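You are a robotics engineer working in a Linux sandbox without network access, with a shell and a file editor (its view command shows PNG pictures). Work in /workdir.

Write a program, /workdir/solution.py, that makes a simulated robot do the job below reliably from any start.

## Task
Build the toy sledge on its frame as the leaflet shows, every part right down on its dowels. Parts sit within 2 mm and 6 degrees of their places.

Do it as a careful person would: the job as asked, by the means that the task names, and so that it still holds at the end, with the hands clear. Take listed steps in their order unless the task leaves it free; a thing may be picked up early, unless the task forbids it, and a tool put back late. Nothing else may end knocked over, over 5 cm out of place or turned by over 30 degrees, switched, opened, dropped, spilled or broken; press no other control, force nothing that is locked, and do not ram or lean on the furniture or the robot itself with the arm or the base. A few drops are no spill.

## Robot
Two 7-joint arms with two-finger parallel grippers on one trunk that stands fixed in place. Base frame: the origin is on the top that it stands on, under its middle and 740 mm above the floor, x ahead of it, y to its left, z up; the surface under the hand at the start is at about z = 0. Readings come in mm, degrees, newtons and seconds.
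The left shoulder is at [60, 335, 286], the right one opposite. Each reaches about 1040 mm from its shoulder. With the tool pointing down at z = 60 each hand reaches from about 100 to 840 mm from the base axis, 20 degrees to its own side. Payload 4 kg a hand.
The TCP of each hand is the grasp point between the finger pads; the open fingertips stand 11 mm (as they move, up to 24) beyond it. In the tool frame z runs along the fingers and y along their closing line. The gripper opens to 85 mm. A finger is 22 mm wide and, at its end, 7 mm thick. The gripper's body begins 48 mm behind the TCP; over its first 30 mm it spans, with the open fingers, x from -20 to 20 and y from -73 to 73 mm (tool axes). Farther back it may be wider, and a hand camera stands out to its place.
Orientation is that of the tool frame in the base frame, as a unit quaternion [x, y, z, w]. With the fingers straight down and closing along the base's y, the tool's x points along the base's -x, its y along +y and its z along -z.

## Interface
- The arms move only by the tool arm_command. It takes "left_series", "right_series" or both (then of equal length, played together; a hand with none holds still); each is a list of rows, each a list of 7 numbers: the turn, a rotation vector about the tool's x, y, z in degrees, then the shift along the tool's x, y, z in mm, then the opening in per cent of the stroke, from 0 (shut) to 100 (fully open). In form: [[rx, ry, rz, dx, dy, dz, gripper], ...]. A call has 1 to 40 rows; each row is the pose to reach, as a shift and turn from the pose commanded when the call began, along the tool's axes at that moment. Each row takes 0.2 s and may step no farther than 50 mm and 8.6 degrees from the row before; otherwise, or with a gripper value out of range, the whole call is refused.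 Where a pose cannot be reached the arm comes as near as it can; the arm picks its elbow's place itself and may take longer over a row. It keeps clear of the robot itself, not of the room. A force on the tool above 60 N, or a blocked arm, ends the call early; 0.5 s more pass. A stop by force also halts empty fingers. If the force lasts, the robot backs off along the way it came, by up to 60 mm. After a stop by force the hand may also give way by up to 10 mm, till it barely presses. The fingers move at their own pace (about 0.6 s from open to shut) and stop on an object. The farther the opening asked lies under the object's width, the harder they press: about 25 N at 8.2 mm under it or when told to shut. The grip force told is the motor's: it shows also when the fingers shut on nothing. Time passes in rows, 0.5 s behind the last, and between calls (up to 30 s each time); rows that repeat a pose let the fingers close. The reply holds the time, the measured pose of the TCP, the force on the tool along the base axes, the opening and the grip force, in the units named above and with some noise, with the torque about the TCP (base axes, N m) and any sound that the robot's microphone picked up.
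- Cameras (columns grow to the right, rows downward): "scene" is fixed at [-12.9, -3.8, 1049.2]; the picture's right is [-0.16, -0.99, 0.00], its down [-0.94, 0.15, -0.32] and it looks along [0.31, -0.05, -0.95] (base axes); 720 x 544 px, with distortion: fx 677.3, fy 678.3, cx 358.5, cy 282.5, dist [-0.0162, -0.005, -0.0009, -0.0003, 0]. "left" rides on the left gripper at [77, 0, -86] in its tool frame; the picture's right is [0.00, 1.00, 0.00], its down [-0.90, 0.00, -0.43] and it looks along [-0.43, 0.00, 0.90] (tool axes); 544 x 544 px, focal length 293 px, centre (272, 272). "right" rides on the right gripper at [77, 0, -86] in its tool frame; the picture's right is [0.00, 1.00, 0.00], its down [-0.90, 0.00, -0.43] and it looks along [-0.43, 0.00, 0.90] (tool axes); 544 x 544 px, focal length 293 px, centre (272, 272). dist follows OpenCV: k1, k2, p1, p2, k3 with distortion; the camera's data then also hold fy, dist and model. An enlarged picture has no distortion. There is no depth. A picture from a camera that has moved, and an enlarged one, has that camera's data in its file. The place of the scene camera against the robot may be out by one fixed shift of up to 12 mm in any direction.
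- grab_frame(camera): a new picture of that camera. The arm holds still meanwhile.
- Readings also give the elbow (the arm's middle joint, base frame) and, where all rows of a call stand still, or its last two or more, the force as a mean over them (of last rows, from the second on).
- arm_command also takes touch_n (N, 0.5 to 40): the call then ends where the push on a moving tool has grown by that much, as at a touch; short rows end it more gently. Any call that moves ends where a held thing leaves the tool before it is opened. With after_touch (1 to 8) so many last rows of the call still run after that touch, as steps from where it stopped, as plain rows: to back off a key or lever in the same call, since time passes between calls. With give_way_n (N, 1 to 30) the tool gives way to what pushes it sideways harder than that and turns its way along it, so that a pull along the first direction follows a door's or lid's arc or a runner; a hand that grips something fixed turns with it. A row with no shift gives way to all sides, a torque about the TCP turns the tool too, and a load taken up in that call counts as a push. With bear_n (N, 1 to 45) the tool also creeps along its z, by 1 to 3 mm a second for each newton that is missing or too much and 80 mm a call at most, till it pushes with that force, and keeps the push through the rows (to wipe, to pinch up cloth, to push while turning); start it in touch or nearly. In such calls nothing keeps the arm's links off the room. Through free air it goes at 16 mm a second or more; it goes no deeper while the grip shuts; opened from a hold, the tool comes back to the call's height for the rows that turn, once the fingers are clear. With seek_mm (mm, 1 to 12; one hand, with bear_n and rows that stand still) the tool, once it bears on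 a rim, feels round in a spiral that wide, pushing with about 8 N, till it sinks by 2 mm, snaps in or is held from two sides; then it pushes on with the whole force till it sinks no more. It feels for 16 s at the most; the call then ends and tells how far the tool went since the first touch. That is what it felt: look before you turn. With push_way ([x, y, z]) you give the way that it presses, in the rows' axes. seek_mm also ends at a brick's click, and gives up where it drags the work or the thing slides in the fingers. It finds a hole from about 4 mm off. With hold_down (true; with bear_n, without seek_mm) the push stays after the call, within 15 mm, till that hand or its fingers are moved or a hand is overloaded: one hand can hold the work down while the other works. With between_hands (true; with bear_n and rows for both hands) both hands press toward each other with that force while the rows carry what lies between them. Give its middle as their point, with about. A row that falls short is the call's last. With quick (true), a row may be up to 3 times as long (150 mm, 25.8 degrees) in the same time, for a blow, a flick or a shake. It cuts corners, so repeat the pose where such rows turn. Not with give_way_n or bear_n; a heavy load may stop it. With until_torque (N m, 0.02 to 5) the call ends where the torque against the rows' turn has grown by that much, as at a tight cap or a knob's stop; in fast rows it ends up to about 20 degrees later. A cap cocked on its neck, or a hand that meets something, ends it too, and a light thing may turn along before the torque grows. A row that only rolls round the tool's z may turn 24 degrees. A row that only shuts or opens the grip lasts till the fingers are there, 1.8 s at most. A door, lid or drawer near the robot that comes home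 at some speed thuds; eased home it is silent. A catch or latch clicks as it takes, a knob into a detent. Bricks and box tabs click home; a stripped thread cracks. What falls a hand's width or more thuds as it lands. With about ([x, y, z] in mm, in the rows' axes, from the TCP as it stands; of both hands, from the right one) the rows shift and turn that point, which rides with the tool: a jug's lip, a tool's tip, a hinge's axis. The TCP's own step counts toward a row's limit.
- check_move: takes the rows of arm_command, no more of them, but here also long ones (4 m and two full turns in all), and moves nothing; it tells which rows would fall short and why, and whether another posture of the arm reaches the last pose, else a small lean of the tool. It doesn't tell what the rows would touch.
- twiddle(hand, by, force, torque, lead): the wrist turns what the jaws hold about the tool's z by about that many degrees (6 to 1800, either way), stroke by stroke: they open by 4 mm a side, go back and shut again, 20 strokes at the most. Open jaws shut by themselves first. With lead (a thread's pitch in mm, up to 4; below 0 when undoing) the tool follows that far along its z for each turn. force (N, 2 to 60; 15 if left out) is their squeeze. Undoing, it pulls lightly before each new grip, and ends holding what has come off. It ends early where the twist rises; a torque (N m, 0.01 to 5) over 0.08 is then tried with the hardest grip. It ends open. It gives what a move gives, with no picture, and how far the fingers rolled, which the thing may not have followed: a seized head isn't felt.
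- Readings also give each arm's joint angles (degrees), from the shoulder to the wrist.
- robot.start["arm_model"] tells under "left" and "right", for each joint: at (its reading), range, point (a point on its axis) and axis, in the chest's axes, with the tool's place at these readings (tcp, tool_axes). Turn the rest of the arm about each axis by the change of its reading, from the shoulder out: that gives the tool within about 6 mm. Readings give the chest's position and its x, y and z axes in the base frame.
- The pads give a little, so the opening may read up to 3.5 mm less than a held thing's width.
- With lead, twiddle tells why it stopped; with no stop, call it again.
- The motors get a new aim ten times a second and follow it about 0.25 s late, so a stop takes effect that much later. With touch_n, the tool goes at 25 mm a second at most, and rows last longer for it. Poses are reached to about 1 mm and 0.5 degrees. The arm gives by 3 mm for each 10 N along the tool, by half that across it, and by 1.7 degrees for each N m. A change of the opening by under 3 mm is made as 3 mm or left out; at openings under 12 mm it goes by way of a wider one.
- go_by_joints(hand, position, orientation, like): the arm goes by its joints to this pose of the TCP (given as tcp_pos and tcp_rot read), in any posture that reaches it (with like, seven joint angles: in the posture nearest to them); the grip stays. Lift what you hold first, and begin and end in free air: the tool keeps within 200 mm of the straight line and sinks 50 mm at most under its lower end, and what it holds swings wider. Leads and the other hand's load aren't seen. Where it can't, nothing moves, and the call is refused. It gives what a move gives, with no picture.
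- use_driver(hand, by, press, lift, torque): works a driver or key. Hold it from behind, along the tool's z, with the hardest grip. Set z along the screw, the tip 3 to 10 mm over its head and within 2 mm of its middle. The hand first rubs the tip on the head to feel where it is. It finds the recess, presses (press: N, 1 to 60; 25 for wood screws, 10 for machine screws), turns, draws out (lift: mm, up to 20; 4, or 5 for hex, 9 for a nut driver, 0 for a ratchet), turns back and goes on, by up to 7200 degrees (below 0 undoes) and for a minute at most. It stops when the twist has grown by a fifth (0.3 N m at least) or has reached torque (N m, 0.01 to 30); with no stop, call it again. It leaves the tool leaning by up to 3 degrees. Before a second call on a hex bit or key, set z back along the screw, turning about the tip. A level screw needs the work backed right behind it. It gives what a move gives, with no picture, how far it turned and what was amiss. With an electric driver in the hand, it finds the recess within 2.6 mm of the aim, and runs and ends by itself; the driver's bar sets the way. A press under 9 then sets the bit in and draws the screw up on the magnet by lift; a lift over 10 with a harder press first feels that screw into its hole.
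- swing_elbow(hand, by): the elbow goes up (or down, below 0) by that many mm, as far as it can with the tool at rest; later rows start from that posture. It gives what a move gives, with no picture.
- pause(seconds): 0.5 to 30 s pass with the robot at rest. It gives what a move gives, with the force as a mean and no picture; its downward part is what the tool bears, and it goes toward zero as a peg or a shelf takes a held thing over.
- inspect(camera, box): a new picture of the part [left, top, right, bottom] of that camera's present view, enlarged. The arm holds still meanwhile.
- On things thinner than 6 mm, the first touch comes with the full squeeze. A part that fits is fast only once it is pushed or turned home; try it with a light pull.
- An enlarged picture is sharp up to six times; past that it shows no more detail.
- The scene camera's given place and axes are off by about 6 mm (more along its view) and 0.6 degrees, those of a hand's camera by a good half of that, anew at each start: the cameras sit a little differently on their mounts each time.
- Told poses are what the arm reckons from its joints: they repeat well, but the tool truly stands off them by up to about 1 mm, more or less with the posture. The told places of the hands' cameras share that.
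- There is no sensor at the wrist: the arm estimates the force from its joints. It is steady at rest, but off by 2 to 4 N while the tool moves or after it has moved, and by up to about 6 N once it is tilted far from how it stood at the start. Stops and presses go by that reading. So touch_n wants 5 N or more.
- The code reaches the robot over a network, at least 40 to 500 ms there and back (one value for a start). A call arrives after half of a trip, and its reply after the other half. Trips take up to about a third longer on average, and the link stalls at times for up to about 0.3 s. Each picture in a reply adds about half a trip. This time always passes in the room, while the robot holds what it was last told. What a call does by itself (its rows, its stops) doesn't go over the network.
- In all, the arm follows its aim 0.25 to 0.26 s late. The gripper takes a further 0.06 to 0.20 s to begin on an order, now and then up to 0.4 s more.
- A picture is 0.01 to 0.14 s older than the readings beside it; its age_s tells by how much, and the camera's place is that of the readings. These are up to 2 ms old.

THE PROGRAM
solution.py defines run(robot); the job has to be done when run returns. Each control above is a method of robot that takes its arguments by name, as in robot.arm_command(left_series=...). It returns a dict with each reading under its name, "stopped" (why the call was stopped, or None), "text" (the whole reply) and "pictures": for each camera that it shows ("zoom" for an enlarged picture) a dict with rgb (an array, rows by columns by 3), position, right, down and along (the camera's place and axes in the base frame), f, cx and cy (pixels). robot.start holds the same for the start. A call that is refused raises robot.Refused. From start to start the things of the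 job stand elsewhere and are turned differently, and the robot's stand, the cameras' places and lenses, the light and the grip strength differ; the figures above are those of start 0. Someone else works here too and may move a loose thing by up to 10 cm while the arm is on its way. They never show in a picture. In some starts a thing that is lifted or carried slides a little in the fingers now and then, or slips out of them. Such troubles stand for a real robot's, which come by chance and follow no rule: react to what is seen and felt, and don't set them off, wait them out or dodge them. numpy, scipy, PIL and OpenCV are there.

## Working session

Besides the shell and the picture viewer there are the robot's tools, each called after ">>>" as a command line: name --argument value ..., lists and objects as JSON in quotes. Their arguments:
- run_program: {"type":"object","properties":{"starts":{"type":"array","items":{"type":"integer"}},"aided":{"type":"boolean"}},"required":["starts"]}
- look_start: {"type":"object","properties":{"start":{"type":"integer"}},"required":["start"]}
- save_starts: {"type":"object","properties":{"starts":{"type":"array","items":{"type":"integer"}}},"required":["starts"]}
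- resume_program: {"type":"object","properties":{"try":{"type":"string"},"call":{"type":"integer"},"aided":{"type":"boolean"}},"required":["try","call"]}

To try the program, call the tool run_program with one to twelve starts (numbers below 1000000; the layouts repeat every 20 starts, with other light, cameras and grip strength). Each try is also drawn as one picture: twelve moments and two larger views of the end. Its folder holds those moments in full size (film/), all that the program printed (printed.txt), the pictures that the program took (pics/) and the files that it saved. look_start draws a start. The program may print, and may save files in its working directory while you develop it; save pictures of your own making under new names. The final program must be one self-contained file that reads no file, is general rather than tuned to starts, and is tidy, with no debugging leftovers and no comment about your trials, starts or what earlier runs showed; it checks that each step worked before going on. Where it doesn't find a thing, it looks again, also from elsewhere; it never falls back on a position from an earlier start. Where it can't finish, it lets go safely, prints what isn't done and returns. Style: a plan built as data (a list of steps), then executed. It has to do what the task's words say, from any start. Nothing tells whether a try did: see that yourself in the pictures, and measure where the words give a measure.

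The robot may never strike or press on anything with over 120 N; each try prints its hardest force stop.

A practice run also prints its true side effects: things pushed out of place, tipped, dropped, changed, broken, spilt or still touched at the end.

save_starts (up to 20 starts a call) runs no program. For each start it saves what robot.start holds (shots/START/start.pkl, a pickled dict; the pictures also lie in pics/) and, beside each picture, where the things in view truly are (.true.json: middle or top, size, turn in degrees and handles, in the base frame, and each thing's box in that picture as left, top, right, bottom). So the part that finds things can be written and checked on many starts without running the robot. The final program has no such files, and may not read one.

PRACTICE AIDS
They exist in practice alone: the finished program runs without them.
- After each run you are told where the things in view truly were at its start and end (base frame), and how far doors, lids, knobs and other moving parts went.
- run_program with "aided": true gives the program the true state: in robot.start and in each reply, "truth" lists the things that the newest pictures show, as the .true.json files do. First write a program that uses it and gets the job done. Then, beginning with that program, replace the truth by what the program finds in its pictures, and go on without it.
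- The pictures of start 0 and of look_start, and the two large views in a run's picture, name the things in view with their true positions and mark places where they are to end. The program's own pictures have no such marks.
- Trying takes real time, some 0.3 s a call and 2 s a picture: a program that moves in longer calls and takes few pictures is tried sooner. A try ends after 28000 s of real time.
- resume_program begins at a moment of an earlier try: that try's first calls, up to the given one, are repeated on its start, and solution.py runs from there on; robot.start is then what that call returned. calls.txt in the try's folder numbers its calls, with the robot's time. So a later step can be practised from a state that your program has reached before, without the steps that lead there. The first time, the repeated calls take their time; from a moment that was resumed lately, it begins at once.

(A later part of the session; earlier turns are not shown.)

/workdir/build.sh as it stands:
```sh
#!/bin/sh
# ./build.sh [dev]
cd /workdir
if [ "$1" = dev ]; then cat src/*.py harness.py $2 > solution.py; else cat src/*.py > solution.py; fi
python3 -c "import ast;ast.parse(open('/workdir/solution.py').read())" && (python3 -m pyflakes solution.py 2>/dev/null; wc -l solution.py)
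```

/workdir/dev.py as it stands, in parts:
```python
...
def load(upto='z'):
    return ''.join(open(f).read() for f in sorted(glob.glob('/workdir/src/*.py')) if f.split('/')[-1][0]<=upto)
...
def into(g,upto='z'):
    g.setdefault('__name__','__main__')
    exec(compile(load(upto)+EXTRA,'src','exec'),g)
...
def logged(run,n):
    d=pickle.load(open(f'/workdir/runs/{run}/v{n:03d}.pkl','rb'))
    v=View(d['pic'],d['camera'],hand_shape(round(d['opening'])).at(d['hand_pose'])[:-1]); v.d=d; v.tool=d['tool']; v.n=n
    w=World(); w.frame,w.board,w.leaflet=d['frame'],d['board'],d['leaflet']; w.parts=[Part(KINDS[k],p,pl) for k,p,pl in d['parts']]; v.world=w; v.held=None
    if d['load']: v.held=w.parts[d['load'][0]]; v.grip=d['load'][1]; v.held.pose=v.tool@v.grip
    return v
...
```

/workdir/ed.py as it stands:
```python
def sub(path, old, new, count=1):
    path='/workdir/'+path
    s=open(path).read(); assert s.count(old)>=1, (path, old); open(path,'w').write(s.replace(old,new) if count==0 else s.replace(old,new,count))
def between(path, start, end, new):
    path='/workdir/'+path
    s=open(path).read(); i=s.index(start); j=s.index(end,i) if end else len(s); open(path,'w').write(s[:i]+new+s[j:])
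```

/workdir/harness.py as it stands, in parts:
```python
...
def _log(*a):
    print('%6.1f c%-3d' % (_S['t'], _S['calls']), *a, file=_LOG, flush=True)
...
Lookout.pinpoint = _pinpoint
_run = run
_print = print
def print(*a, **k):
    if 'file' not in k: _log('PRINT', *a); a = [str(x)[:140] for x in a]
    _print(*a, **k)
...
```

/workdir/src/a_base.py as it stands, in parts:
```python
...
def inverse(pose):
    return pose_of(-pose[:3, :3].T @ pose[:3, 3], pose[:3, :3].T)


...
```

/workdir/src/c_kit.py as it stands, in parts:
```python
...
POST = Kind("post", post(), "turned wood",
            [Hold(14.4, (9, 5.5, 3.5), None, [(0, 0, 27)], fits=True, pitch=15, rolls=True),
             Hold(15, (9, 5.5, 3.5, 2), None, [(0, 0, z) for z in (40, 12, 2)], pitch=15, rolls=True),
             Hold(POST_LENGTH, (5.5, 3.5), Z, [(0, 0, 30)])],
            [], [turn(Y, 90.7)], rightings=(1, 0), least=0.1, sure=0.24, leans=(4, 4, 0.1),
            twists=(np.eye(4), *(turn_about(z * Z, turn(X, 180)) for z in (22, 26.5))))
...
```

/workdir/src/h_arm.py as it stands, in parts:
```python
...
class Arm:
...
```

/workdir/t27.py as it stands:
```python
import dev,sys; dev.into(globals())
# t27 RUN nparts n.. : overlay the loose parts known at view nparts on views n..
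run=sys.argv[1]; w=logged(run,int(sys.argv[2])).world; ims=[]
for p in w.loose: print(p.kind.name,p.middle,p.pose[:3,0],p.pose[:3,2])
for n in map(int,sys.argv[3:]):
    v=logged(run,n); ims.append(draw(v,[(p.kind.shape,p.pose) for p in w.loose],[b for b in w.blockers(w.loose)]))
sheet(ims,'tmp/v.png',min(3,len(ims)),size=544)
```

View /workdir/tmp/v.png

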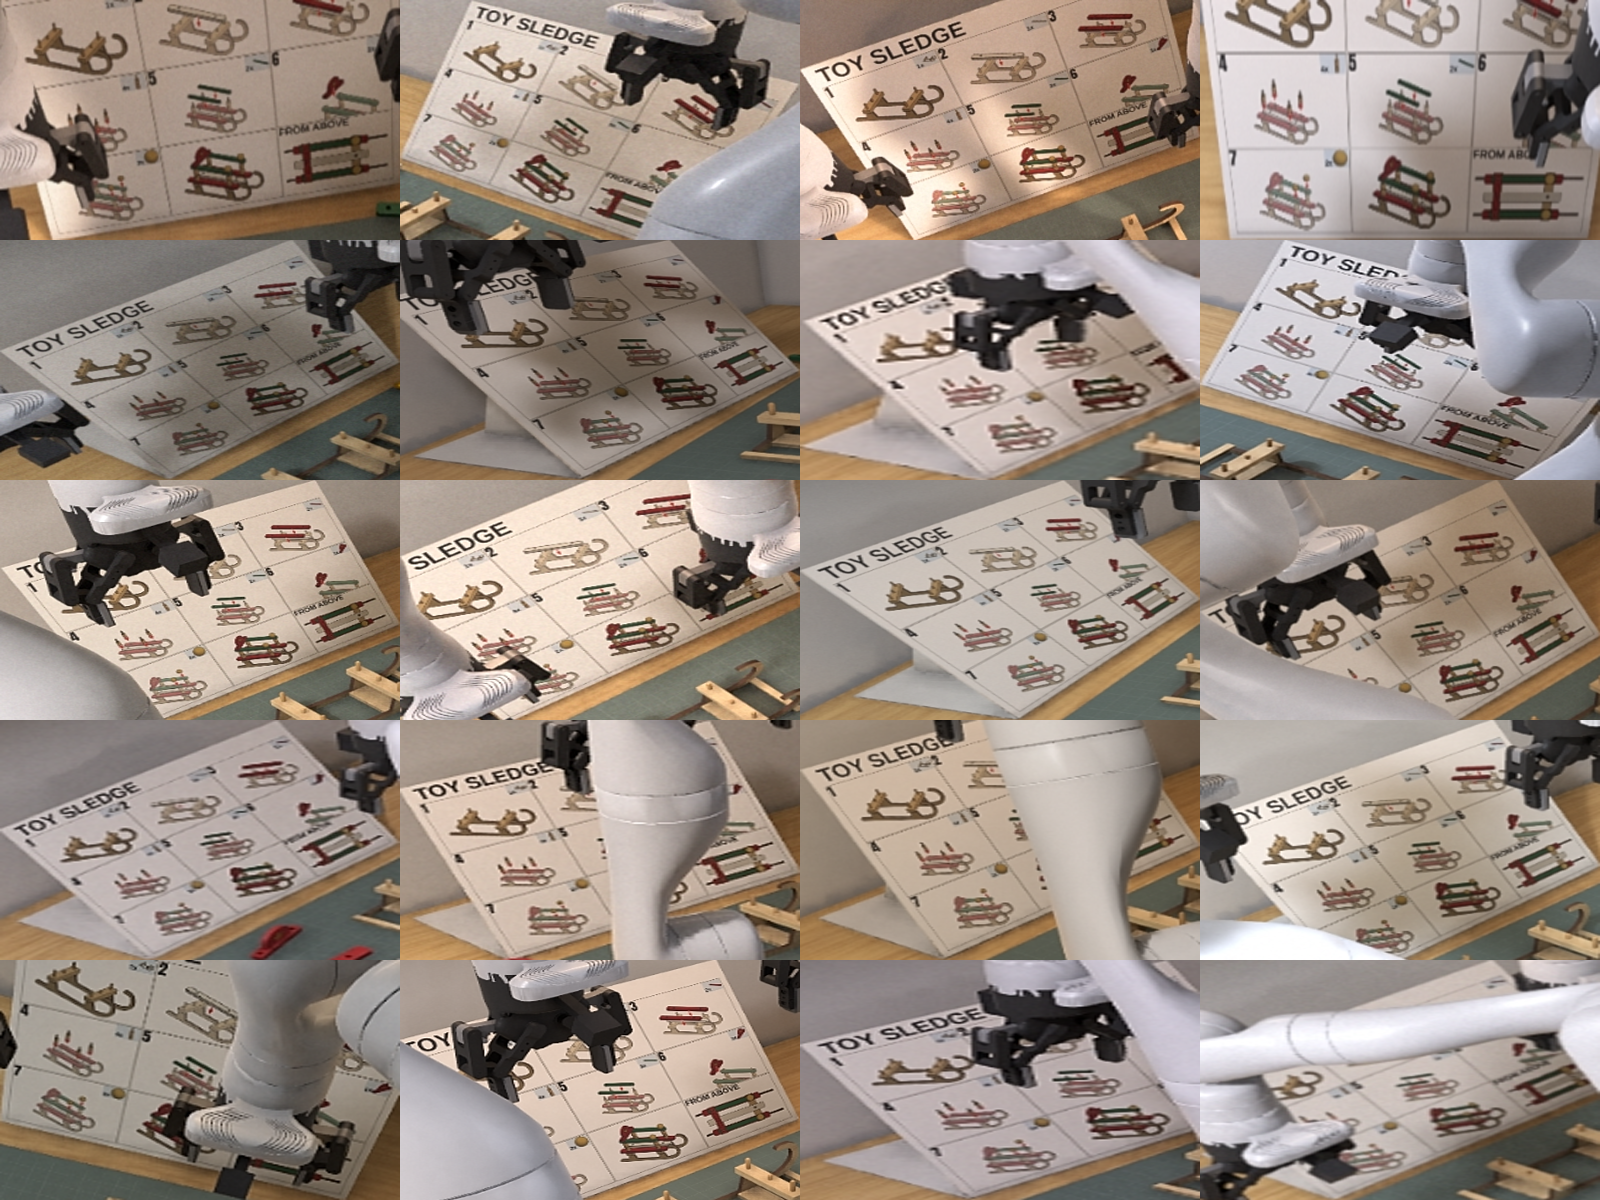

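>>> run_program --starts '[41,43,44,47,49,50]' --aided false

```text
start 41: the program ran to its end; ended at 834 s after 336 calls; force stops 0; side effects: none; picture: runs/017_start41/film.png
truly, at the start (base frame, mm): deck slat middle [515.0, 346.0, 14.0], turned -85.0 degrees; deck slat middle [311.0, 263.0, 14.0], turned 154.0 degrees; deck slat middle [422.0, 406.0, 14.0], turned 88.0 degrees; turned post middle [313.0, -162.0, 39.0], turned 38.0 degrees; turned post middle [206.0, -180.0, 39.0], turned 47.0 degrees; turned post middle [273.0, -186.0, 39.0], turned 15.0 degrees; turned post middle [249.0, -361.0, 30.0], turned 169.0 degrees; side rail middle [326.0, -263.0, 14.0], turned 104.0 degrees; side rail middle [539.0, -304.0, 12.0], turned 3.0 degrees; back rest middle [375.0, 400.0, 30.0], turned -75.0 degrees; glitter knob middle [327.0, -123.0, 19.0], turned 115.0 degrees; glitter knob middle [396.0, -311.0, 19.0], turned -14.0 degrees; sledge frame middle [414.0, 64.0, 45.0], turned -90.0 degrees; sledge leaflet middle [652.0, 78.0, 133.0], turned -90.0 degrees; sledge kit board middle [364.0, 66.0, 9.0], turned -90.0 degrees; green t-shirt middle [383.0, 603.0, 32.0], its own corners (two of the hem, then the upper outer ends) [[378.0, 682.0, 1.0], [387.0, 610.0, 1.0], [285.0, 554.0, 1.0], [460.0, 658.0, 1.0]], the middle of its top edge [361.0, 519.0, 5.0], 20% lying open
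truly, at the end (base frame, mm): deck slat middle [415.0, 76.0, 62.0], turned -90.0 degrees; deck slat middle [451.0, 76.0, 62.0], turned 90.0 degrees; deck slat middle [379.0, 76.0, 62.0], turned 90.0 degrees; turned post middle [450.0, 132.0, 96.0], turned 84.0 degrees; turned post middle [450.0, 20.0, 96.0], turned 121.0 degrees; turned post middle [378.0, 132.0, 96.0], turned 106.0 degrees; turned post middle [379.0, 20.0, 96.0], turned -56.0 degrees; side rail middle [378.0, 76.0, 112.0], turned -90.0 degrees; side rail middle [450.0, 76.0, 112.0], turned 90.0 degrees; back rest middle [414.0, 132.0, 137.0], turned 0.0 degrees; glitter knob middle [450.0, 20.0, 127.0], turned 69.0 degrees; glitter knob middle [379.0, 20.0, 127.0], turned 17.0 degrees; red velvet cloth middle [348.0, -456.0, 20.0], its own corners [[415.0, -507.0, 2.0], [376.0, -415.0, 0.0], [349.0, -345.0, 0.0], [281.0, -446.0, 2.0]], 17% lying open; green t-shirt middle [383.0, 603.0, 32.0], its own corners (two of the hem, then the upper outer ends) [[378.0, 682.0, 1.0], [387.0, 610.0, 1.0], [285.0, 554.0, 1.0], [460.0, 658.0, 1.0]], the middle of its top edge [361.0, 519.0, 5.0], 20% lying open; sledge frame middle [414.0, 64.0, 45.0], turned -90.0 degrees
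The sledge is built.

start 43: the program ran to its end; ended at 991 s after 377 calls; force stops 0; side effects: none; picture: runs/017_start43/film.png
truly, at the start (base frame, mm): deck slat middle [277.0, 242.0, 14.0], turned 92.0 degrees; deck slat middle [229.0, 286.0, 14.0], turned -90.0 degrees; deck slat middle [345.0, 286.0, 14.0], turned -90.0 degrees; turned post middle [185.0, -147.0, 39.0], turned 95.0 degrees; turned post middle [107.0, -211.0, 30.0], turned 159.0 degrees; turned post middle [180.0, -216.0, 39.0], turned 113.0 degrees; turned post middle [178.0, -267.0, 39.0], turned 163.0 degrees; side rail middle [282.0, -312.0, 14.0], turned 88.0 degrees; side rail middle [397.0, -323.0, 14.0], turned -4.0 degrees; back rest middle [451.0, 295.0, 30.0], turned -164.0 degrees; glitter knob middle [388.0, -381.0, 19.0], turned -79.0 degrees; glitter knob middle [450.0, -229.0, 19.0], turned -73.0 degrees; sledge leaflet middle [602.0, -40.0, 133.0], turned -92.0 degrees; sledge frame middle [364.0, 14.0, 45.0], turned -90.0 degrees; sledge kit board middle [314.0, 16.0, 9.0], turned -90.0 degrees
truly, at the end (base frame, mm): deck slat middle [365.0, 26.0, 62.0], turned 90.0 degrees; deck slat middle [329.0, 27.0, 62.0], turned -90.0 degrees; deck slat middle [401.0, 27.0, 62.0], turned -90.0 degrees; turned post middle [401.0, 83.0, 96.0], turned 2.0 degrees; turned post middle [329.0, -29.0, 96.0], turned 69.0 degrees; turned post middle [329.0, 83.0, 96.0], turned 46.0 degrees; turned post middle [401.0, -29.0, 96.0], turned 87.0 degrees; side rail middle [329.0, 27.0, 112.0], turned 90.0 degrees; side rail middle [400.0, 27.0, 112.0], turned 90.0 degrees; back rest middle [364.0, 83.0, 137.0], turned 180.0 degrees; glitter knob middle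 [329.0, -29.0, 127.0], turned -33.0 degrees; glitter knob middle [401.0, -29.0, 127.0], turned -63.0 degrees; green t-shirt middle [333.0, 553.0, 32.0], its own corners (two of the hem, then the upper outer ends) [[328.0, 632.0, 1.0], [337.0, 560.0, 1.0], [235.0, 504.0, 1.0], [410.0, 608.0, 1.0]], the middle of its top edge [311.0, 469.0, 5.0], 20% lying open; red velvet cloth middle [298.0, -506.0, 20.0], its own corners [[366.0, -557.0, 2.0], [326.0, -465.0, 0.0], [299.0, -395.0, 0.0], [231.0, -496.0, 2.0]], 17% lying open
fit the left knob: the fingers did not close on it
The sledge is built.

start 44: the program ran to its end; ended at 712 s after 325 calls; force stops 0; side effects: none; picture: runs/017_start44/film.png
truly, at the start (base frame, mm): deck slat middle [337.0, 236.0, 14.0], turned -90.0 degrees; deck slat middle [290.0, 250.0, 14.0], turned -100.0 degrees; deck slat middle [423.0, 198.0, 14.0], turned -84.0 degrees; turned post middle [220.0, -202.0, 39.0], turned 70.0 degrees; turned post middle [277.0, -427.0, 39.0], turned 19.0 degrees; turned post middle [276.0, -259.0, 39.0], turned -96.0 degrees; turned post middle [230.0, -291.0, 39.0], turned -88.0 degrees; side rail middle [354.0, -304.0, 14.0], turned -90.0 degrees; side rail middle [413.0, -332.0, 14.0], turned 88.0 degrees; back rest middle [509.0, 301.0, 30.0], turned -143.0 degrees; glitter knob middle [516.0, -261.0, 19.0], turned -117.0 degrees; glitter knob middle [472.0, -392.0, 19.0], turned -138.0 degrees; sledge frame middle [414.0, -36.0, 45.0], turned -90.0 degrees; sledge leaflet middle [669.0, -116.0, 133.0], turned -89.0 degrees; sledge kit board middle [364.0, -34.0, 9.0], turned -90.0 degrees; green t-shirt middle [383.0, 503.0, 32.0], its own corners (two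 of the hem, then the upper outer ends) [[378.0, 582.0, 1.0], [387.0, 510.0, 1.0], [285.0, 454.0, 1.0], [460.0, 558.0, 1.0]], the middle of its top edge [361.0, 419.0, 5.0], 20% lying open
truly, at the end (base frame, mm): deck slat middle [414.0, -25.0, 62.0], turned -90.0 degrees; deck slat middle [378.0, -25.0, 62.0], turned -90.0 degrees; deck slat middle [450.0, -25.0, 62.0], turned -90.0 degrees; turned post middle [450.0, -81.0, 96.0], turned 128.0 degrees; turned post middle [450.0, 31.0, 96.0], turned 156.0 degrees; turned post middle [378.0, 31.0, 96.0], turned -10.0 degrees; turned post middle [378.0, -81.0, 96.0], turned -133.0 degrees; side rail middle [379.0, -25.0, 112.0], turned -90.0 degrees; side rail middle [450.0, -25.0, 112.0], turned 90.0 degrees; back rest middle [414.0, 31.0, 137.0], turned 180.0 degrees; glitter knob middle [450.0, -82.0, 127.0], turned -107.0 degrees; glitter knob middle [378.0, -80.0, 127.0], turned -139.0 degrees; green t-shirt middle [383.0, 503.0, 32.0], its own corners (two of the hem, then the upper outer ends) [[378.0, 582.0, 1.0], [387.0, 510.0, 1.0], [285.0, 454.0, 1.0], [460.0, 558.0, 1.0]], the middle of its top edge [361.0, 419.0, 5.0], 20% lying open; red velvet cloth middle [348.0, -556.0, 20.0], its own corners [[416.0, -607.0, 2.0], [376.0, -515.0, 0.0], [349.0, -445.0, 0.0], [281.0, -546.0, 2.0]], 17% lying open
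The sledge is built.

start 47: the program ran to its end; ended at 1067 s after 345 calls; force stops 0; side effects: none; picture: runs/017_start47/film.png
truly, at the start (base frame, mm): deck slat middle [337.0, 336.0, 14.0], turned -90.0 degrees; deck slat middle [196.0, 265.0, 13.0], turned 126.0 degrees; deck slat middle [395.0, 336.0, 14.0], turned -90.0 degrees; turned post middle [203.0, -110.0, 39.0], turned 162.0 degrees; turned post middle [91.0, -217.0, 30.0], turned 30.0 degrees; turned post middle [234.0, -202.0, 39.0], turned -59.0 degrees; turned post middle [168.0, -199.0, 7.0], turned -92.0 degrees; side rail middle [326.0, -188.0, 14.0], turned 76.0 degrees; side rail middle [438.0, -195.0, 14.0], turned 131.0 degrees; back rest middle [523.0, 393.0, 30.0], turned 93.0 degrees; glitter knob middle [471.0, -315.0, 19.0], turned -33.0 degrees; glitter knob middle [527.0, -189.0, 19.0], turned -14.0 degrees; sledge frame middle [414.0, 64.0, 45.0], turned -90.0 degrees; green t-shirt middle [383.0, 603.0, 32.0], its own corners (two of the hem, then the upper outer ends) [[378.0, 682.0, 1.0], [387.0, 610.0, 1.0], [285.0, 554.0, 1.0], [460.0, 658.0, 1.0]], the middle of its top edge [361.0, 519.0, 5.0], 20% lying open; sledge kit board middle [364.0, 66.0, 9.0], turned -90.0 degrees; sledge leaflet middle [664.0, 106.0, 133.0], turned -92.0 degrees
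truly, at the end (base frame, mm): deck slat middle [415.0, 77.0, 62.0], turned -90.0 degrees; deck slat middle [379.0, 77.0, 62.0], turned 90.0 degrees; deck slat middle [451.0, 77.0, 62.0], turned -90.0 degrees; turned post middle [451.0, 133.0, 96.0], turned -138.0 degrees; turned post middle [379.0, 21.0, 96.0], turned 104.0 degrees; turned post middle [378.0, 133.0, 96.0], turned 30.0 degrees; turned post middle [450.0, 21.0, 96.0], turned -10.0 degrees; side rail middle [378.0, 77.0, 112.0], turned 90.0 degrees; side rail middle [450.0, 77.0, 112.0], turned 90.0 degrees; back rest middle [414.0, 133.0, 137.0], turned 0.0 degrees; glitter knob middle [379.0, 21.0, 127.0], turned -1.0 degrees; glitter knob middle [450.0, 21.0, 127.0], turned 32.0 degrees; red velvet cloth middle [348.0, -456.0, 20.0], its own corners [[415.0, -507.0, 2.0], [376.0, -415.0, 0.0], [349.0, -345.0, 0.0], [281.0, -446.0, 2.0]], 17% lying open; green t-shirt middle [383.0, 603.0, 32.0], its own corners (two of the hem, then the upper outer ends) [[378.0, 682.0, 1.0], [387.0, 610.0, 1.0], [285.0, 554.0, 1.0], [460.0, 658.0, 1.0]], the middle of its top edge [361.0, 519.0, 5.0], 20% lying open; sledge frame middle [415.0, 65.0, 45.0], turned -90.0 degrees
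fit the front right post: the right arm found no clear way
fit the front right post: the right arm found no clear way
The sledge is built.

start 49: the program ran to its end; ended at 834 s after 349 calls; force stops 0; side effects: none; picture: runs/017_start49/film.png
truly, at the start (base frame, mm): deck slat middle [357.0, 261.0, 14.0], turned -65.0 degrees; deck slat middle [272.0, 276.0, 14.0], turned 84.0 degrees; deck slat middle [430.0, 224.0, 14.0], turned -88.0 degrees; turned post middle [311.0, -278.0, 39.0], turned 85.0 degrees; turned post middle [265.0, -360.0, 39.0], turned 79.0 degrees; turned post middle [201.0, -396.0, 39.0], turned 73.0 degrees; turned post middle [219.0, -248.0, 39.0], turned -86.0 degrees; side rail middle [369.0, -249.0, 14.0], turned 100.0 degrees; side rail middle [371.0, -376.0, 14.0], turned 161.0 degrees; back rest middle [495.0, 281.0, 30.0], turned 108.0 degrees; glitter knob middle [518.0, -301.0, 19.0], turned 148.0 degrees; glitter knob middle [567.0, -407.0, 10.0], turned -41.0 degrees; sledge frame middle [414.0, -36.0, 45.0], turned -90.0 degrees; sledge leaflet middle [659.0, -95.0, 133.0], turned -92.0 degrees; sledge kit board middle [364.0, -34.0, 9.0], turned -90.0 degrees; green t-shirt middle [383.0, 503.0, 32.0], its own corners (two of the hem, then the upper outer ends) [[378.0, 582.0, 1.0], [387.0, 510.0, 1.0], [285.0, 454.0, 1.0], [460.0, 558.0, 1.0]], the middle of its top edge [361.0, 419.0, 5.0], 20% lying open
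truly, at the end (base frame, mm): deck slat middle [415.0, -24.0, 62.0], turned -90.0 degrees; deck slat middle [379.0, -24.0, 62.0], turned 90.0 degrees; deck slat middle [451.0, -24.0, 62.0], turned -90.0 degrees; turned post middle [450.0, 32.0, 96.0], turned 40.0 degrees; turned post middle [451.0, -80.0, 96.0], turned 50.0 degrees; turned post middle [378.0, -80.0, 96.0], turned 43.0 degrees; turned post middle [379.0, 32.0, 96.0], turned -131.0 degrees; side rail middle [450.0, -24.0, 112.0], turned 90.0 degrees; side rail middle [379.0, -24.0, 112.0], turned -90.0 degrees; back rest middle [414.0, 32.0, 137.0], turned 0.0 degrees; glitter knob middle [451.0, -80.0, 127.0], turned 163.0 degrees; glitter knob middle [379.0, -80.0, 127.0], turned 178.0 degrees; green t-shirt middle [383.0, 503.0, 32.0], its own corners (two of the hem, then the upper outer ends) [[378.0, 582.0, 1.0], [387.0, 510.0, 1.0], [285.0, 454.0, 1.0], [460.0, 558.0, 1.0]], the middle of its top edge [361.0, 419.0, 5.0], 20% lying open; red velvet cloth middle [348.0, -556.0, 20.0], its own corners [[416.0, -607.0, 2.0], [376.0, -515.0, 0.0], [349.0, -445.0, 0.0], [281.0, -546.0, 2.0]], 17% lying open
The sledge is built.

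start 50: the program ran to its end; ended at 1001 s after 367 calls; force stops 0; side effects: none; picture: runs/017_start50/film.png
truly, at the start (base frame, mm): deck slat middle [337.0, 336.0, 14.0], turned -90.0 degrees; deck slat middle [279.0, 336.0, 14.0], turned -90.0 degrees; deck slat middle [470.0, 400.0, 14.0], turned 171.0 degrees; turned post middle [276.0, -82.0, 39.0], turned -86.0 degrees; turned post middle [168.0, -194.0, 7.0], turned 98.0 degrees; turned post middle [236.0, -268.0, 39.0], turned -44.0 degrees; turned post middle [296.0, -325.0, 39.0], turned -126.0 degrees; side rail middle [354.0, -204.0, 14.0], turned -90.0 degrees; side rail middle [409.0, -204.0, 14.0], turned -90.0 degrees; back rest middle [542.0, 333.0, 28.0], turned -29.0 degrees; glitter knob middle [494.0, -162.0, 19.0], turned -5.0 degrees; glitter knob middle [525.0, -286.0, 19.0], turned -164.0 degrees; sledge frame middle [414.0, 64.0, 45.0], turned -90.0 degrees; sledge leaflet middle [669.0, 58.0, 133.0], turned -90.0 degrees; sledge kit board middle [364.0, 66.0, 9.0], turned -90.0 degrees; green t-shirt middle [383.0, 603.0, 32.0], its own corners (two of the hem, then the upper outer ends) [[379.0, 682.0, 1.0], [387.0, 610.0, 1.0], [285.0, 554.0, 1.0], [460.0, 658.0, 1.0]], the middle of its top edge [361.0, 519.0, 5.0], 20% lying open
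truly, at the end (base frame, mm): deck slat middle [415.0, 77.0, 62.0], turned -90.0 degrees; deck slat middle [378.0, 77.0, 62.0], turned -90.0 degrees; deck slat middle [450.0, 77.0, 62.0], turned 90.0 degrees; turned post middle [451.0, 133.0, 96.0], turned -56.0 degrees; turned post middle [379.0, 21.0, 96.0], turned -41.0 degrees; turned post middle [451.0, 21.0, 96.0], turned 61.0 degrees; turned post middle [379.0, 133.0, 96.0], turned 9.0 degrees; side rail middle [379.0, 77.0, 112.0], turned -90.0 degrees; side rail middle [451.0, 77.0, 112.0], turned -90.0 degrees; back rest middle [415.0, 133.0, 137.0], turned 0.0 degrees; glitter knob middle [451.0, 21.0, 127.0], turned 12.0 degrees; glitter knob middle [379.0, 21.0, 127.0], turned -134.0 degrees; red velvet cloth middle [348.0, -456.0, 20.0], its own corners [[415.0, -507.0, 2.0], [376.0, -415.0, 0.0], [349.0, -345.0, 0.0], [281.0, -446.0, 2.0]], 17% lying open; green t-shirt middle [383.0, 603.0, 32.0], its own corners (two of the hem, then the upper outer ends) [[379.0, 682.0, 1.0], [387.0, 610.0, 1.0], [285.0, 554.0, 1.0], [460.0, 658.0, 1.0]], the middle of its top edge [361.0, 519.0, 5.0], 20% lying open; sledge frame middle [414.0, 65.0, 45.0], turned -90.0 degrees
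fit the front right post: the left arm could not change its posture
The sledge is built.
```

View /workdir/runs/017_start47/film.png

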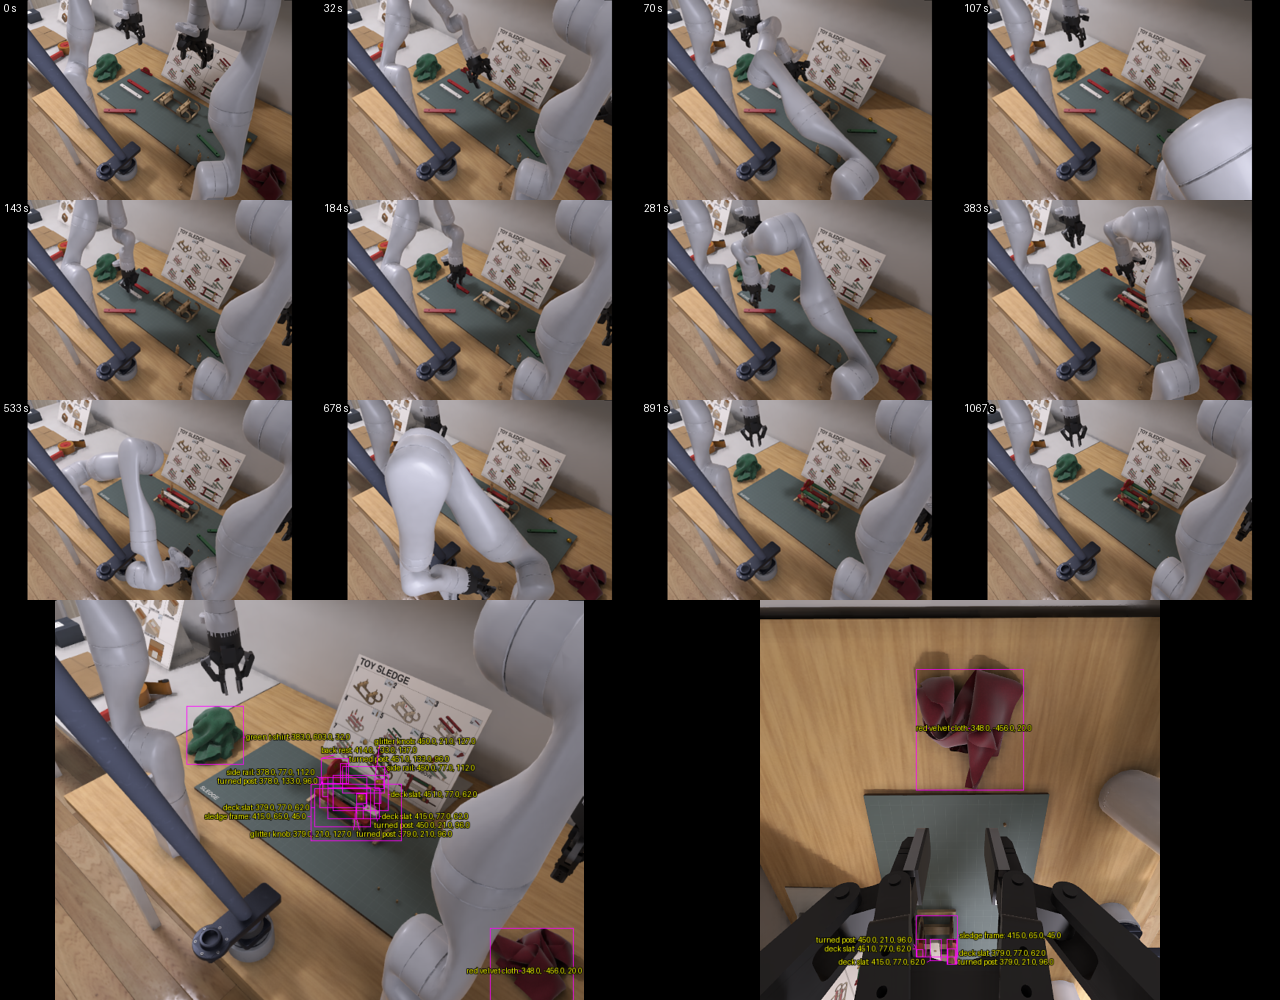

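```bash
cd /workdir; cp solution.py tmp/solution_v17.py; cp -r src tmp/src_v17; ls runs/017_start47; wc -l runs/017_start47/calls.txt; sed -n 165,215p runs/017_start47/calls.txt | cut -c1-200
```

```text
calls.txt
film
film.png
pics
printed.txt
solution.py
345 runs/017_start47/calls.txt
165 538.5 s arm_command
166 547.1 s arm_command
167 547.4 s inspect
168 549.7 s arm_command
169 550.0 s inspect
170 552.0 s arm_command
171 553.0 s arm_command
172 555.4 s arm_command
173 556.4 s arm_command
174 557.5 s arm_command
175 557.9 s inspect
176 560.0 s arm_command
177 561.8 s arm_command
178 563.6 s arm_command
179 563.8 s inspect
180 594.9 s arm_command
181 598.6 s go_by_joints
182 599.6 s arm_command
183 635.8 s arm_command
184 638.4 s arm_command
185 638.7 s inspect
186 641.0 s arm_command
187 644.6 s go_by_joints
188 646.0 s arm_command
189 646.3 s inspect
190 678.4 s arm_command
191 715.3 s arm_command
192 715.7 s inspect
193 717.1 s arm_command
194 717.4 s inspect
195 724.7 s arm_command
196 727.1 s arm_command
197 728.5 s arm_command
198 729.8 s arm_command
199 734.7 s arm_command
200 734.9 s inspect
201 737.4 s arm_command
202 737.7 s inspect
203 739.9 s arm_command
204 740.9 s arm_command
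205 743.3 s arm_command
206 744.3 s arm_command
207 745.3 s arm_command
208 745.6 s inspect
209 748.1 s arm_command
210 749.9 s arm_command
211 751.8 s arm_command
212 752.0 s inspect
213 758.9 s arm_command
214 759.2 s inspect
215 760.6 s arm_command
```

```bash
cd /workdir; cat t11.py; cat t33.py; sed -n 1,80p t30.py
```

```text
import dev,sys; dev.into(globals()); exec(open('truth.py').read())
def place(x,y,z,yaw=0): return pose_of((x,y,z),turn(Z,yaw))
STEPS=[(WHITE_SLAT,place(0,0,4.5),9),(RED_SLAT,place(0,36,4.5),20),(RED_SLAT,place(0,-36,4.5),20)]+[(POST,place(x,y,9),11) for x,y in((-56,36),(-56,-36),(56,36),(56,-36))]+[(RAIL,place(0,y,55.5),18) for y in(36,-36)]+[(BACK_REST,place(-56,0,64.5,90),9)]+[(KNOB,place(56,y,68.5),9) for y in(36,-36)]
def desc(T):
    lean=angle_between(T[:3,2],-Z); return '%d/%d'%(heading(-T[:3,0]) if lean<80 else heading(-T[:3,2]),lean*np.sign(T[2,0]))
for s in map(int,sys.argv[1:]):
    w,st=true_world(s); r=Fake(st); arms=[Arm(r,n,w) for n in('left','right')]; arms[0].other,arms[1].other=arms[1],arms[0]
    out=[]; t00=time.time()
    for kind,pl,eng in STEPS:
      for tries in range(3):
        best=choose_way(arms,[p for p in w.loose if p.kind is kind],pl,eng+HOVER)
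        if not best: out.append(kind.name[:2]+':NONE'); break
        way=best; part=way.part; arm=way.arm; note=''
        try:
            arm.other.park()
            arm.travel(way.ready,way.opening,[way.grasp]); arm.move(way.grasp,way.hold.width); arm.load=way; arm.move(shifted(way.grasp,30*Z))
            T=way.goal@inverse(way.grip); arm.travel(shifted(T,(eng+HOVER)*Z),then=[T]); arm.move(T,way.release); arm.load=None
            part.pose=way.goal
            if way.final: part.place=inverse(w.frame)@way.goal
            arm.move(T@pose_of((0,0,-APPROACH)))
        except Setback as e: note='!'+str(e)[-22:]; arm.load=None; part.pose=way.goal; part.place=pl; T=way.goal@inverse(way.grip)
        if note or way.cost>7 or not way.final: out.append('%s%s:%s%.0f %s>%s%s'%(kind.name[:2],'' if way.final else '(relay)',arm.name[0],way.cost,desc(way.grasp),desc(T),note))
        if part.place is not None: break
    print(s,' | '.join(out),'rows',r.rows,'gbj',r.gbj,'%.0fs'%(time.time()-t00),flush=True)
import sys
src=open('t30.py').read()
exec(src[:src.index("if __name__")])
_cross=Arm.cross
def cross(self,target,onward,opening,around,shapes):
    try: return _cross(self,target,onward,opening,around,shapes)
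    except Setback:
        print(' cross fail',self.name,bool(self.load),self.aim[:3,3],desc(self.aim),'->',target[:3,3],desc(target),self.joints.round(),'target posture',self.postures([target]).round())
        print('   leeway',self.leeway(self.joints),'starts',[(p[:3,3].round(),is_clear([self.aim,p],around,shapes,9)) for p,_ in self.stops_above(self.aim, around, shapes, lambda place: self.rehearse(between(self.aim, place), self.joints))])
        print('   ends',[(p[:3,3].round(),self.rehearse(between(p,target,30)+onward,j) is not None,is_clear([p,target],around,shapes,9)) for p,j in self.stops_above(target, around, shapes, lambda place: self.postures([place])[0])])
        for stops in itertools.islice(self.routes(target,around,shapes),0,16,5):
            up, down = between(self.aim, stops[0][0], 30), between(stops[-1][0], target, 30)
            rows = up + [pose for leg in zip(stops, stops[1:]) for pose in self.way_between(*leg)] + down
            print('   ',len(up),len(down),around.rooms(rows,shapes).min(axis=1).round().astype(int))
        raise
Arm.cross=cross
exec(src[src.index("if __name__"):])
import dev,sys; dev.into(globals()); exec(open('truth.py').read())
# random placement stress test of the planner
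F=list(FITTINGS.values())
def desc(T):
    lean=angle_between(T[:3,2],-Z); return '%d/%d'%(heading(-T[:3,0]) if lean<80 else heading(-T[:3,2]),lean*np.sign(T[2,0]))
def rest(w,kind,pose):
    tilt=angle_between(pose[:3,2],Z)
    if kind.ball: return w.settled(kind,pose) if tilt<40 else pose
    if kind in (WHITE_SLAT,RED_SLAT,RAIL) and 0.4<abs(pose[2,2]): return w.settled(kind,pose_of(pose[:3,3],swing(pose[:3,2]*np.sign(pose[2,2]),Z)@pose[:3,:3]))
    return w.settled(kind,pose)
def case(seed):
    rng=np.random.default_rng(seed); s=int(rng.integers(20)); w,st=true_world(s); n=int(rng.integers(12))
    for f in F[:n]:
        p=min((p for p in w.loose if p.kind is f.kind),key=lambda p:rng.random()); p.place=f.place; p.pose=w.frame@f.place
    f=F[n]; kind=f.kind; c=[p for p in w.loose if p.kind is kind]
    if not c: return None
    part=c[rng.integers(len(c))]; mode=rng.choice(['moved','dropped']); m0=part.middle
    others=np.vstack([carry(pose,shape.cloud) for shape,pose in w.things([part])+[(w.COLUMNS,np.eye(4))]])
    for _ in range(200):
        if mode=='moved':
            a=rng.uniform(0,360); xy=m0+turn(Z,a)@X*rng.uniform(40,100); R=turn(Z,rng.uniform(-20,20))@part.pose[:3,:3]
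        else:
            xy=m0+rng.random()**0.5*((w.frame@f.place)[:3,3]-m0)+rng.normal(size=3)*30
            lies=[np.eye(3)]+kind.other_lies*(3 if kind is POST else 1)+([turn(X,75),turn(X,147)] if kind.ball else []); R=turn(Z,rng.uniform(0,360))@lies[rng.integers(len(lies))]
        mid=xy*(1,1,0); mid[2]=w.ground(mid)+resting_height(kind.shape,R); pose=pose_of(mid-R@kind.shape.centre,R); pts=carry(pose,kind.shape.cloud)
        if cKDTree(others).query(pts)[0].min()>3 and w.overlap(kind.shape,pose)==0 and np.ptp(w.ground(pts))==0 and w.from_fixtures(pts,[]).min()>3 and min(np.linalg.norm(pts[:,:2]-(60,y),axis=1).min() for y in(330,-330))>52 and pts[:,0].min()>0: break
    else: return None
    part.pose=pose
    return s,w,st,f,part,mode
if __name__=='__main__':
  for seed in eval(sys.argv[1]):
    c=case(seed)
    if not c: continue
    s,w,st,f,part,mode=c; kind=f.kind
    r=Fake(st); arms=[Arm(r,n,w) for n in('left','right')]; arms[0].other,arms[1].other=arms[1],arms[0]
    for a in arms: a.park()
    out=['%s %s %s loc%s tilt %d'%(mode,kind.name,part.middle[:2].round(),carry(inverse(w.frame),part.middle)[:2].round(),angle_between(part.pose[:3,2],Z))]; t00=time.time(); ok=False
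    for tries in range(4):
        way=choose_way(arms,[part],f.place,f.rise)
        if not way: out.append('NONE'); break
        arm=way.arm; T=way.goal@inverse(way.grip); out.append('%s%s%.0f %s>%s'%('' if way.final else 'relay ',arm.name[0],way.cost,desc(way.grasp),desc(T)))
        try:
            arm.other.park()
            arm.travel(way.ready,way.opening,[way.grasp]); arm.move(way.grasp,way.hold.width); arm.load=way; arm.move(arm.raised(way.lift))
            arm.travel(shifted(T,(f.rise+12 if way.final else 20)*Z),then=[T]); arm.move(T,way.release); arm.load=None
            part.pose=way.goal if way.final else rest(w,kind,way.goal)
            arm.move(T@pose_of((0,0,-APPROACH)))
            if way.final: part.place=f.place; arm.park(); ok=True; break
        except Setback as e: out.append('!'+str(e)[-22:]); break
    print('ok  ' if ok else 'FAIL',seed,'L%d'%s,' | '.join(out),'%.0fs'%(time.time()-t00),flush=True)
```

```bash
cd /workdir; python3 - <<'E'
from ed import *
sub('harness.py', "_run = run\n", '''_cross = Arm.cross
def _state(arm):
    return {k: getattr(arm, k) for k in ('joints', 'aim', 'pose', 'opening', 'parked', 'mount', 'name')}
def _cross2(self, target, onward, opening, around, shapes):
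    st = dict(arm=_state(self), other=_state(self.other), target=target, onward=onward, opening=opening, frame=self.world.frame, board=self.world.board, leaflet=self.world.leaflet, clutter=self.world.clutter,
              parts=[(p.kind.name, p.pose, p.place) for p in self.world.parts], load=self.load and (self.world.parts.index(self.load.part), self.load.grip), start={k: v for k, v in self.robot.start.items() if k not in ('truth', 'text')})
    t = time.process_time()
    try: return _cross(self, target, onward, opening, around, shapes)
    except Setback as e:
        _log(' cross failed', self.name, e, repr(e.__cause__)[:300], 'cpu %.0f' % (time.process_time() - t)); pickle.dump(st, open('cross%03d.pkl' % _S['calls'], 'wb')); raise
Arm.cross = _cross2
_run = run
''')
E
./build.sh dev
```

```text
2450 solution.py
```

>>> run_program --starts '[47,50]' --aided true

```text
start 47: the program ran to its end; ended at 935 s after 330 calls; force stops 0; side effects: none; picture: runs/018_start47/film.png
truly, at the start (base frame, mm): deck slat middle [337.0, 336.0, 14.0], turned -90.0 degrees; deck slat middle [196.0, 265.0, 13.0], turned 126.0 degrees; deck slat middle [395.0, 336.0, 14.0], turned -90.0 degrees; turned post middle [203.0, -110.0, 39.0], turned 162.0 degrees; turned post middle [91.0, -217.0, 30.0], turned 30.0 degrees; turned post middle [234.0, -202.0, 39.0], turned -59.0 degrees; turned post middle [168.0, -199.0, 7.0], turned -92.0 degrees; side rail middle [326.0, -188.0, 14.0], turned 76.0 degrees; side rail middle [438.0, -195.0, 14.0], turned 131.0 degrees; back rest middle [523.0, 393.0, 30.0], turned 93.0 degrees; glitter knob middle [471.0, -315.0, 19.0], turned -33.0 degrees; glitter knob middle [527.0, -189.0, 19.0], turned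 -14.0 degrees; sledge frame middle [414.0, 64.0, 45.0], turned -90.0 degrees; green t-shirt middle [383.0, 603.0, 32.0], its own corners (two of the hem, then the upper outer ends) [[378.0, 682.0, 1.0], [387.0, 610.0, 1.0], [285.0, 554.0, 1.0], [460.0, 658.0, 1.0]], the middle of its top edge [361.0, 519.0, 5.0], 20% lying open; sledge kit board middle [364.0, 66.0, 9.0], turned -90.0 degrees; sledge leaflet middle [664.0, 106.0, 133.0], turned -92.0 degrees
truly, at the end (base frame, mm): deck slat middle [415.0, 77.0, 62.0], turned -90.0 degrees; deck slat middle [379.0, 77.0, 62.0], turned 90.0 degrees; deck slat middle [451.0, 77.0, 62.0], turned -90.0 degrees; turned post middle [451.0, 133.0, 96.0], turned -138.0 degrees; turned post middle [451.0, 21.0, 96.0], turned 75.0 degrees; turned post middle [379.0, 133.0, 96.0], turned 45.0 degrees; turned post middle [379.0, 21.0, 96.0], turned 116.0 degrees; side rail middle [379.0, 77.0, 112.0], turned 90.0 degrees; side rail middle [451.0, 76.0, 112.0], turned 90.0 degrees; back rest middle [415.0, 132.0, 137.0], turned 0.0 degrees; glitter knob middle [379.0, 21.0, 127.0], turned -2.0 degrees; glitter knob middle [450.0, 21.0, 127.0], turned 31.0 degrees; red velvet cloth middle [348.0, -456.0, 20.0], its own corners [[415.0, -507.0, 2.0], [376.0, -415.0, 0.0], [349.0, -345.0, 0.0], [281.0, -446.0, 2.0]], 17% lying open; green t-shirt middle [383.0, 603.0, 32.0], its own corners (two of the hem, then the upper outer ends) [[378.0, 682.0, 1.0], [387.0, 610.0, 1.0], [285.0, 554.0, 1.0], [460.0, 658.0, 1.0]], the middle of its top edge [361.0, 519.0, 5.0], 20% lying open; sledge frame middle [415.0, 65.0, 45.0], turned -90.0 degrees
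The sledge is built.
sim 934 s, real 2286 s, 94 pictures

start 50: the program ran to its end; ended at 1482 s after 455 calls; force stops 0; side effects: none; picture: runs/018_start50/film.png
truly, at the start (base frame, mm): deck slat middle [337.0, 336.0, 14.0], turned -90.0 degrees; deck slat middle [279.0, 336.0, 14.0], turned -90.0 degrees; deck slat middle [470.0, 400.0, 14.0], turned 171.0 degrees; turned post middle [276.0, -82.0, 39.0], turned -86.0 degrees; turned post middle [168.0, -194.0, 7.0], turned 98.0 degrees; turned post middle [236.0, -268.0, 39.0], turned -44.0 degrees; turned post middle [296.0, -325.0, 39.0], turned -126.0 degrees; side rail middle [354.0, -204.0, 14.0], turned -90.0 degrees; side rail middle [409.0, -204.0, 14.0], turned -90.0 degrees; back rest middle [542.0, 333.0, 28.0], turned -29.0 degrees; glitter knob middle [494.0, -162.0, 19.0], turned -5.0 degrees; glitter knob middle [525.0, -286.0, 19.0], turned -164.0 degrees; sledge frame middle [414.0, 64.0, 45.0], turned -90.0 degrees; sledge leaflet middle [669.0, 58.0, 133.0], turned -90.0 degrees; sledge kit board middle [364.0, 66.0, 9.0], turned -90.0 degrees; green t-shirt middle [383.0, 603.0, 32.0], its own corners (two of the hem, then the upper outer ends) [[379.0, 682.0, 1.0], [387.0, 610.0, 1.0], [285.0, 554.0, 1.0], [460.0, 658.0, 1.0]], the middle of its top edge [361.0, 519.0, 5.0], 20% lying open
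truly, at the end (base frame, mm): deck slat middle [413.0, 76.0, 62.0], turned -90.0 degrees; deck slat middle [449.0, 77.0, 62.0], turned -90.0 degrees; deck slat middle [378.0, 77.0, 62.0], turned 90.0 degrees; turned post middle [450.0, 133.0, 96.0], turned -56.0 degrees; turned post middle [378.0, 21.0, 96.0], turned -5.0 degrees; turned post middle [378.0, 133.0, 96.0], turned 31.0 degrees; turned post middle [450.0, 21.0, 96.0], turned -19.0 degrees; side rail middle [378.0, 77.0, 112.0], turned -90.0 degrees; side rail middle [450.0, 77.0, 112.0], turned -90.0 degrees; back rest middle [413.0, 133.0, 137.0], turned 0.0 degrees; glitter knob middle [450.0, 22.0, 127.0], turned 12.0 degrees; glitter knob middle [378.0, 21.0, 127.0], turned -147.0 degrees; red velvet cloth middle [348.0, -456.0, 20.0], its own corners [[415.0, -507.0, 2.0], [376.0, -415.0, 0.0], [349.0, -345.0, 0.0], [281.0, -446.0, 2.0]], 17% lying open; green t-shirt middle [383.0, 603.0, 32.0], its own corners (two of the hem, then the upper outer ends) [[379.0, 682.0, 1.0], [387.0, 610.0, 1.0], [285.0, 554.0, 1.0], [460.0, 658.0, 1.0]], the middle of its top edge [361.0, 519.0, 5.0], 20% lying open; sledge frame middle [414.0, 65.0, 45.0], turned -90.0 degrees
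fit the left slat: the left arm did not get where it was sent (stopped in row 16 (left hand): the held thing left the tool; the commanded po
fit the rear right post: the right arm did not get where it was sent (stopped in row 10 (right hand): the held thing left the tool; the comm
fit the rear right post: the right arm did not get where it was sent (stopped in row 15 (right hand): the held thing left the tool; the comm
fit the front right post: the left arm did not get where it was sent (stopped in row 3 (left hand): the held thing left the tool; the comman
fit the front right post: the left arm did not get where it was sent (stopped in row 23 (left hand): the held thing left the tool; the comma
The sledge is built.
sim 1482 s, real 3685 s, 132 pictures
```

```bash
cd /workdir; grep -E "pinpoint|PRINT|  way " runs/016_start39/dev.txt | tail -12 | cut -c1-150; grep -B3 -E "pinpoint True post" runs/016_start39/dev.txt | grep measure | tail -3; grep -E " look " runs/016_start39/dev.txt | tail -22 | awk '{printf "%s:%s:%s ", $1,$4,$6}'
```

```text
 367.0 c139  pinpoint True post [427.9 172.4  16.3] tilt 91
 367.0 c139 PRINT fit the rear left post: no hand can take it as it lies
 440.3 c155  pinpoint True post [ 217.7 -205.2   39. ] tilt 0
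 451.2 c159  pinpoint True post [ 227.6 -110.1   39. ] tilt 0
 467.4 c164  pinpoint False post [358.  598.    7.3] tilt 91
 493.8 c171  pinpoint True post [ 137.6 -252.9   30. ] tilt 0
 537.7 c177  pinpoint True post [427.8 172.1  16.3] tilt 91
 537.7 c177 PRINT fit the rear left post: no hand can take it as it lies
 607.1 c183  pinpoint True post [428.2 172.1  16.3] tilt 91
 607.1 c183 PRINT fit the rear left post: no hand can take it as it lies
 642.3 c185 PRINT Not done: fit the rear left post; fit the rear right post; fit the front left post; fit the front right post; fit the left rail; fit
 642.3 c185 PRINT sim 642 s, real 1659 s, 58 pictures
 537.7 c177   measure r31 [55, 56] q=0.47 seen=213 merit=111 [ 2.6  -0.2   0.11  0.35  1.24 -1.58]
 607.1 c183   measure r31 [57, 58] q=0.69 seen=214 merit=180 [ 0.4  -0.1   3.77 -2.33  0.55  0.49]
 607.1 c183   measure r31 [57, 58] q=0.71 seen=211 merit=176 [ 0.13 -0.01  0.07 -0.1  -0.    0.36]
296.9:37:f=1396 317.7:38:f=518 321.2:39:f=1338 329.2:40:f=1338 360.3:41:f=1075 367.0:42:f=1068 405.0:43:f=293 411.1:44:f=293 422.5:45:f=594 427.6:46:f=596 436.7:47:f=1020 440.3:48:f=1027 445.9:49:f=1020 451.2:50:f=1020 462.0:51:f=1068 467.4:52:f=1068 491.1:53:f=1020 493.8:54:f=1027 529.7:55:f=1068 537.7:56:f=1068 600.4:57:f=1068 607.1:58:f=1068 
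```

```bash
cd /workdir; python3 t27.py 016_start39 58 55 56 58; python3 - <<'E'
import dev; dev.into(globals())
w=logged('016_start39',58).world
for p in w.loose:
    if p.kind is POST: L=inverse(w.frame)@p.pose; print(L[:3,3],L[:3,2])
E
```

```text
back rest [462.   500.    29.45] [-0.53  0.85  0.  ] [0. 0. 1.]
knob [ 528.   -130.     18.74] [1. 0. 0.] [0. 0. 1.]
knob [524.   -82.    18.74] [1. 0. 0.] [0. 0. 1.]
side rail [324.  -44.   13.5] [-0.1  1.   0. ] [0. 0. 1.]
side rail [ 492.  -202.    13.5] [0.96 0.27 0.  ] [0. 0. 1.]
post [ 217.71 -205.22   39.  ] [ 1.  0. -0.] [0. 0. 1.]
post [ 227.59 -110.1    39.  ] [ 1. -0.  0.] [-0. -0.  1.]
post [ 137.64 -252.9    30.  ] [ 1.  0. -0.] [0. 0. 1.]
post [427.75 172.14  16.29] [ 0.    0.01 -1.  ] [-0.08 -1.   -0.01]
[ 380.42 -195.51  -47.27] [-0.  0.  1.]
[ 285.28 -185.78  -47.51] [-0.  0.  1.]
[ 428.25 -275.5   -56.12] [-0.  0.  1.]
[-27.22  16.17 -40.69] [ 1.   -0.07 -0.01]
```

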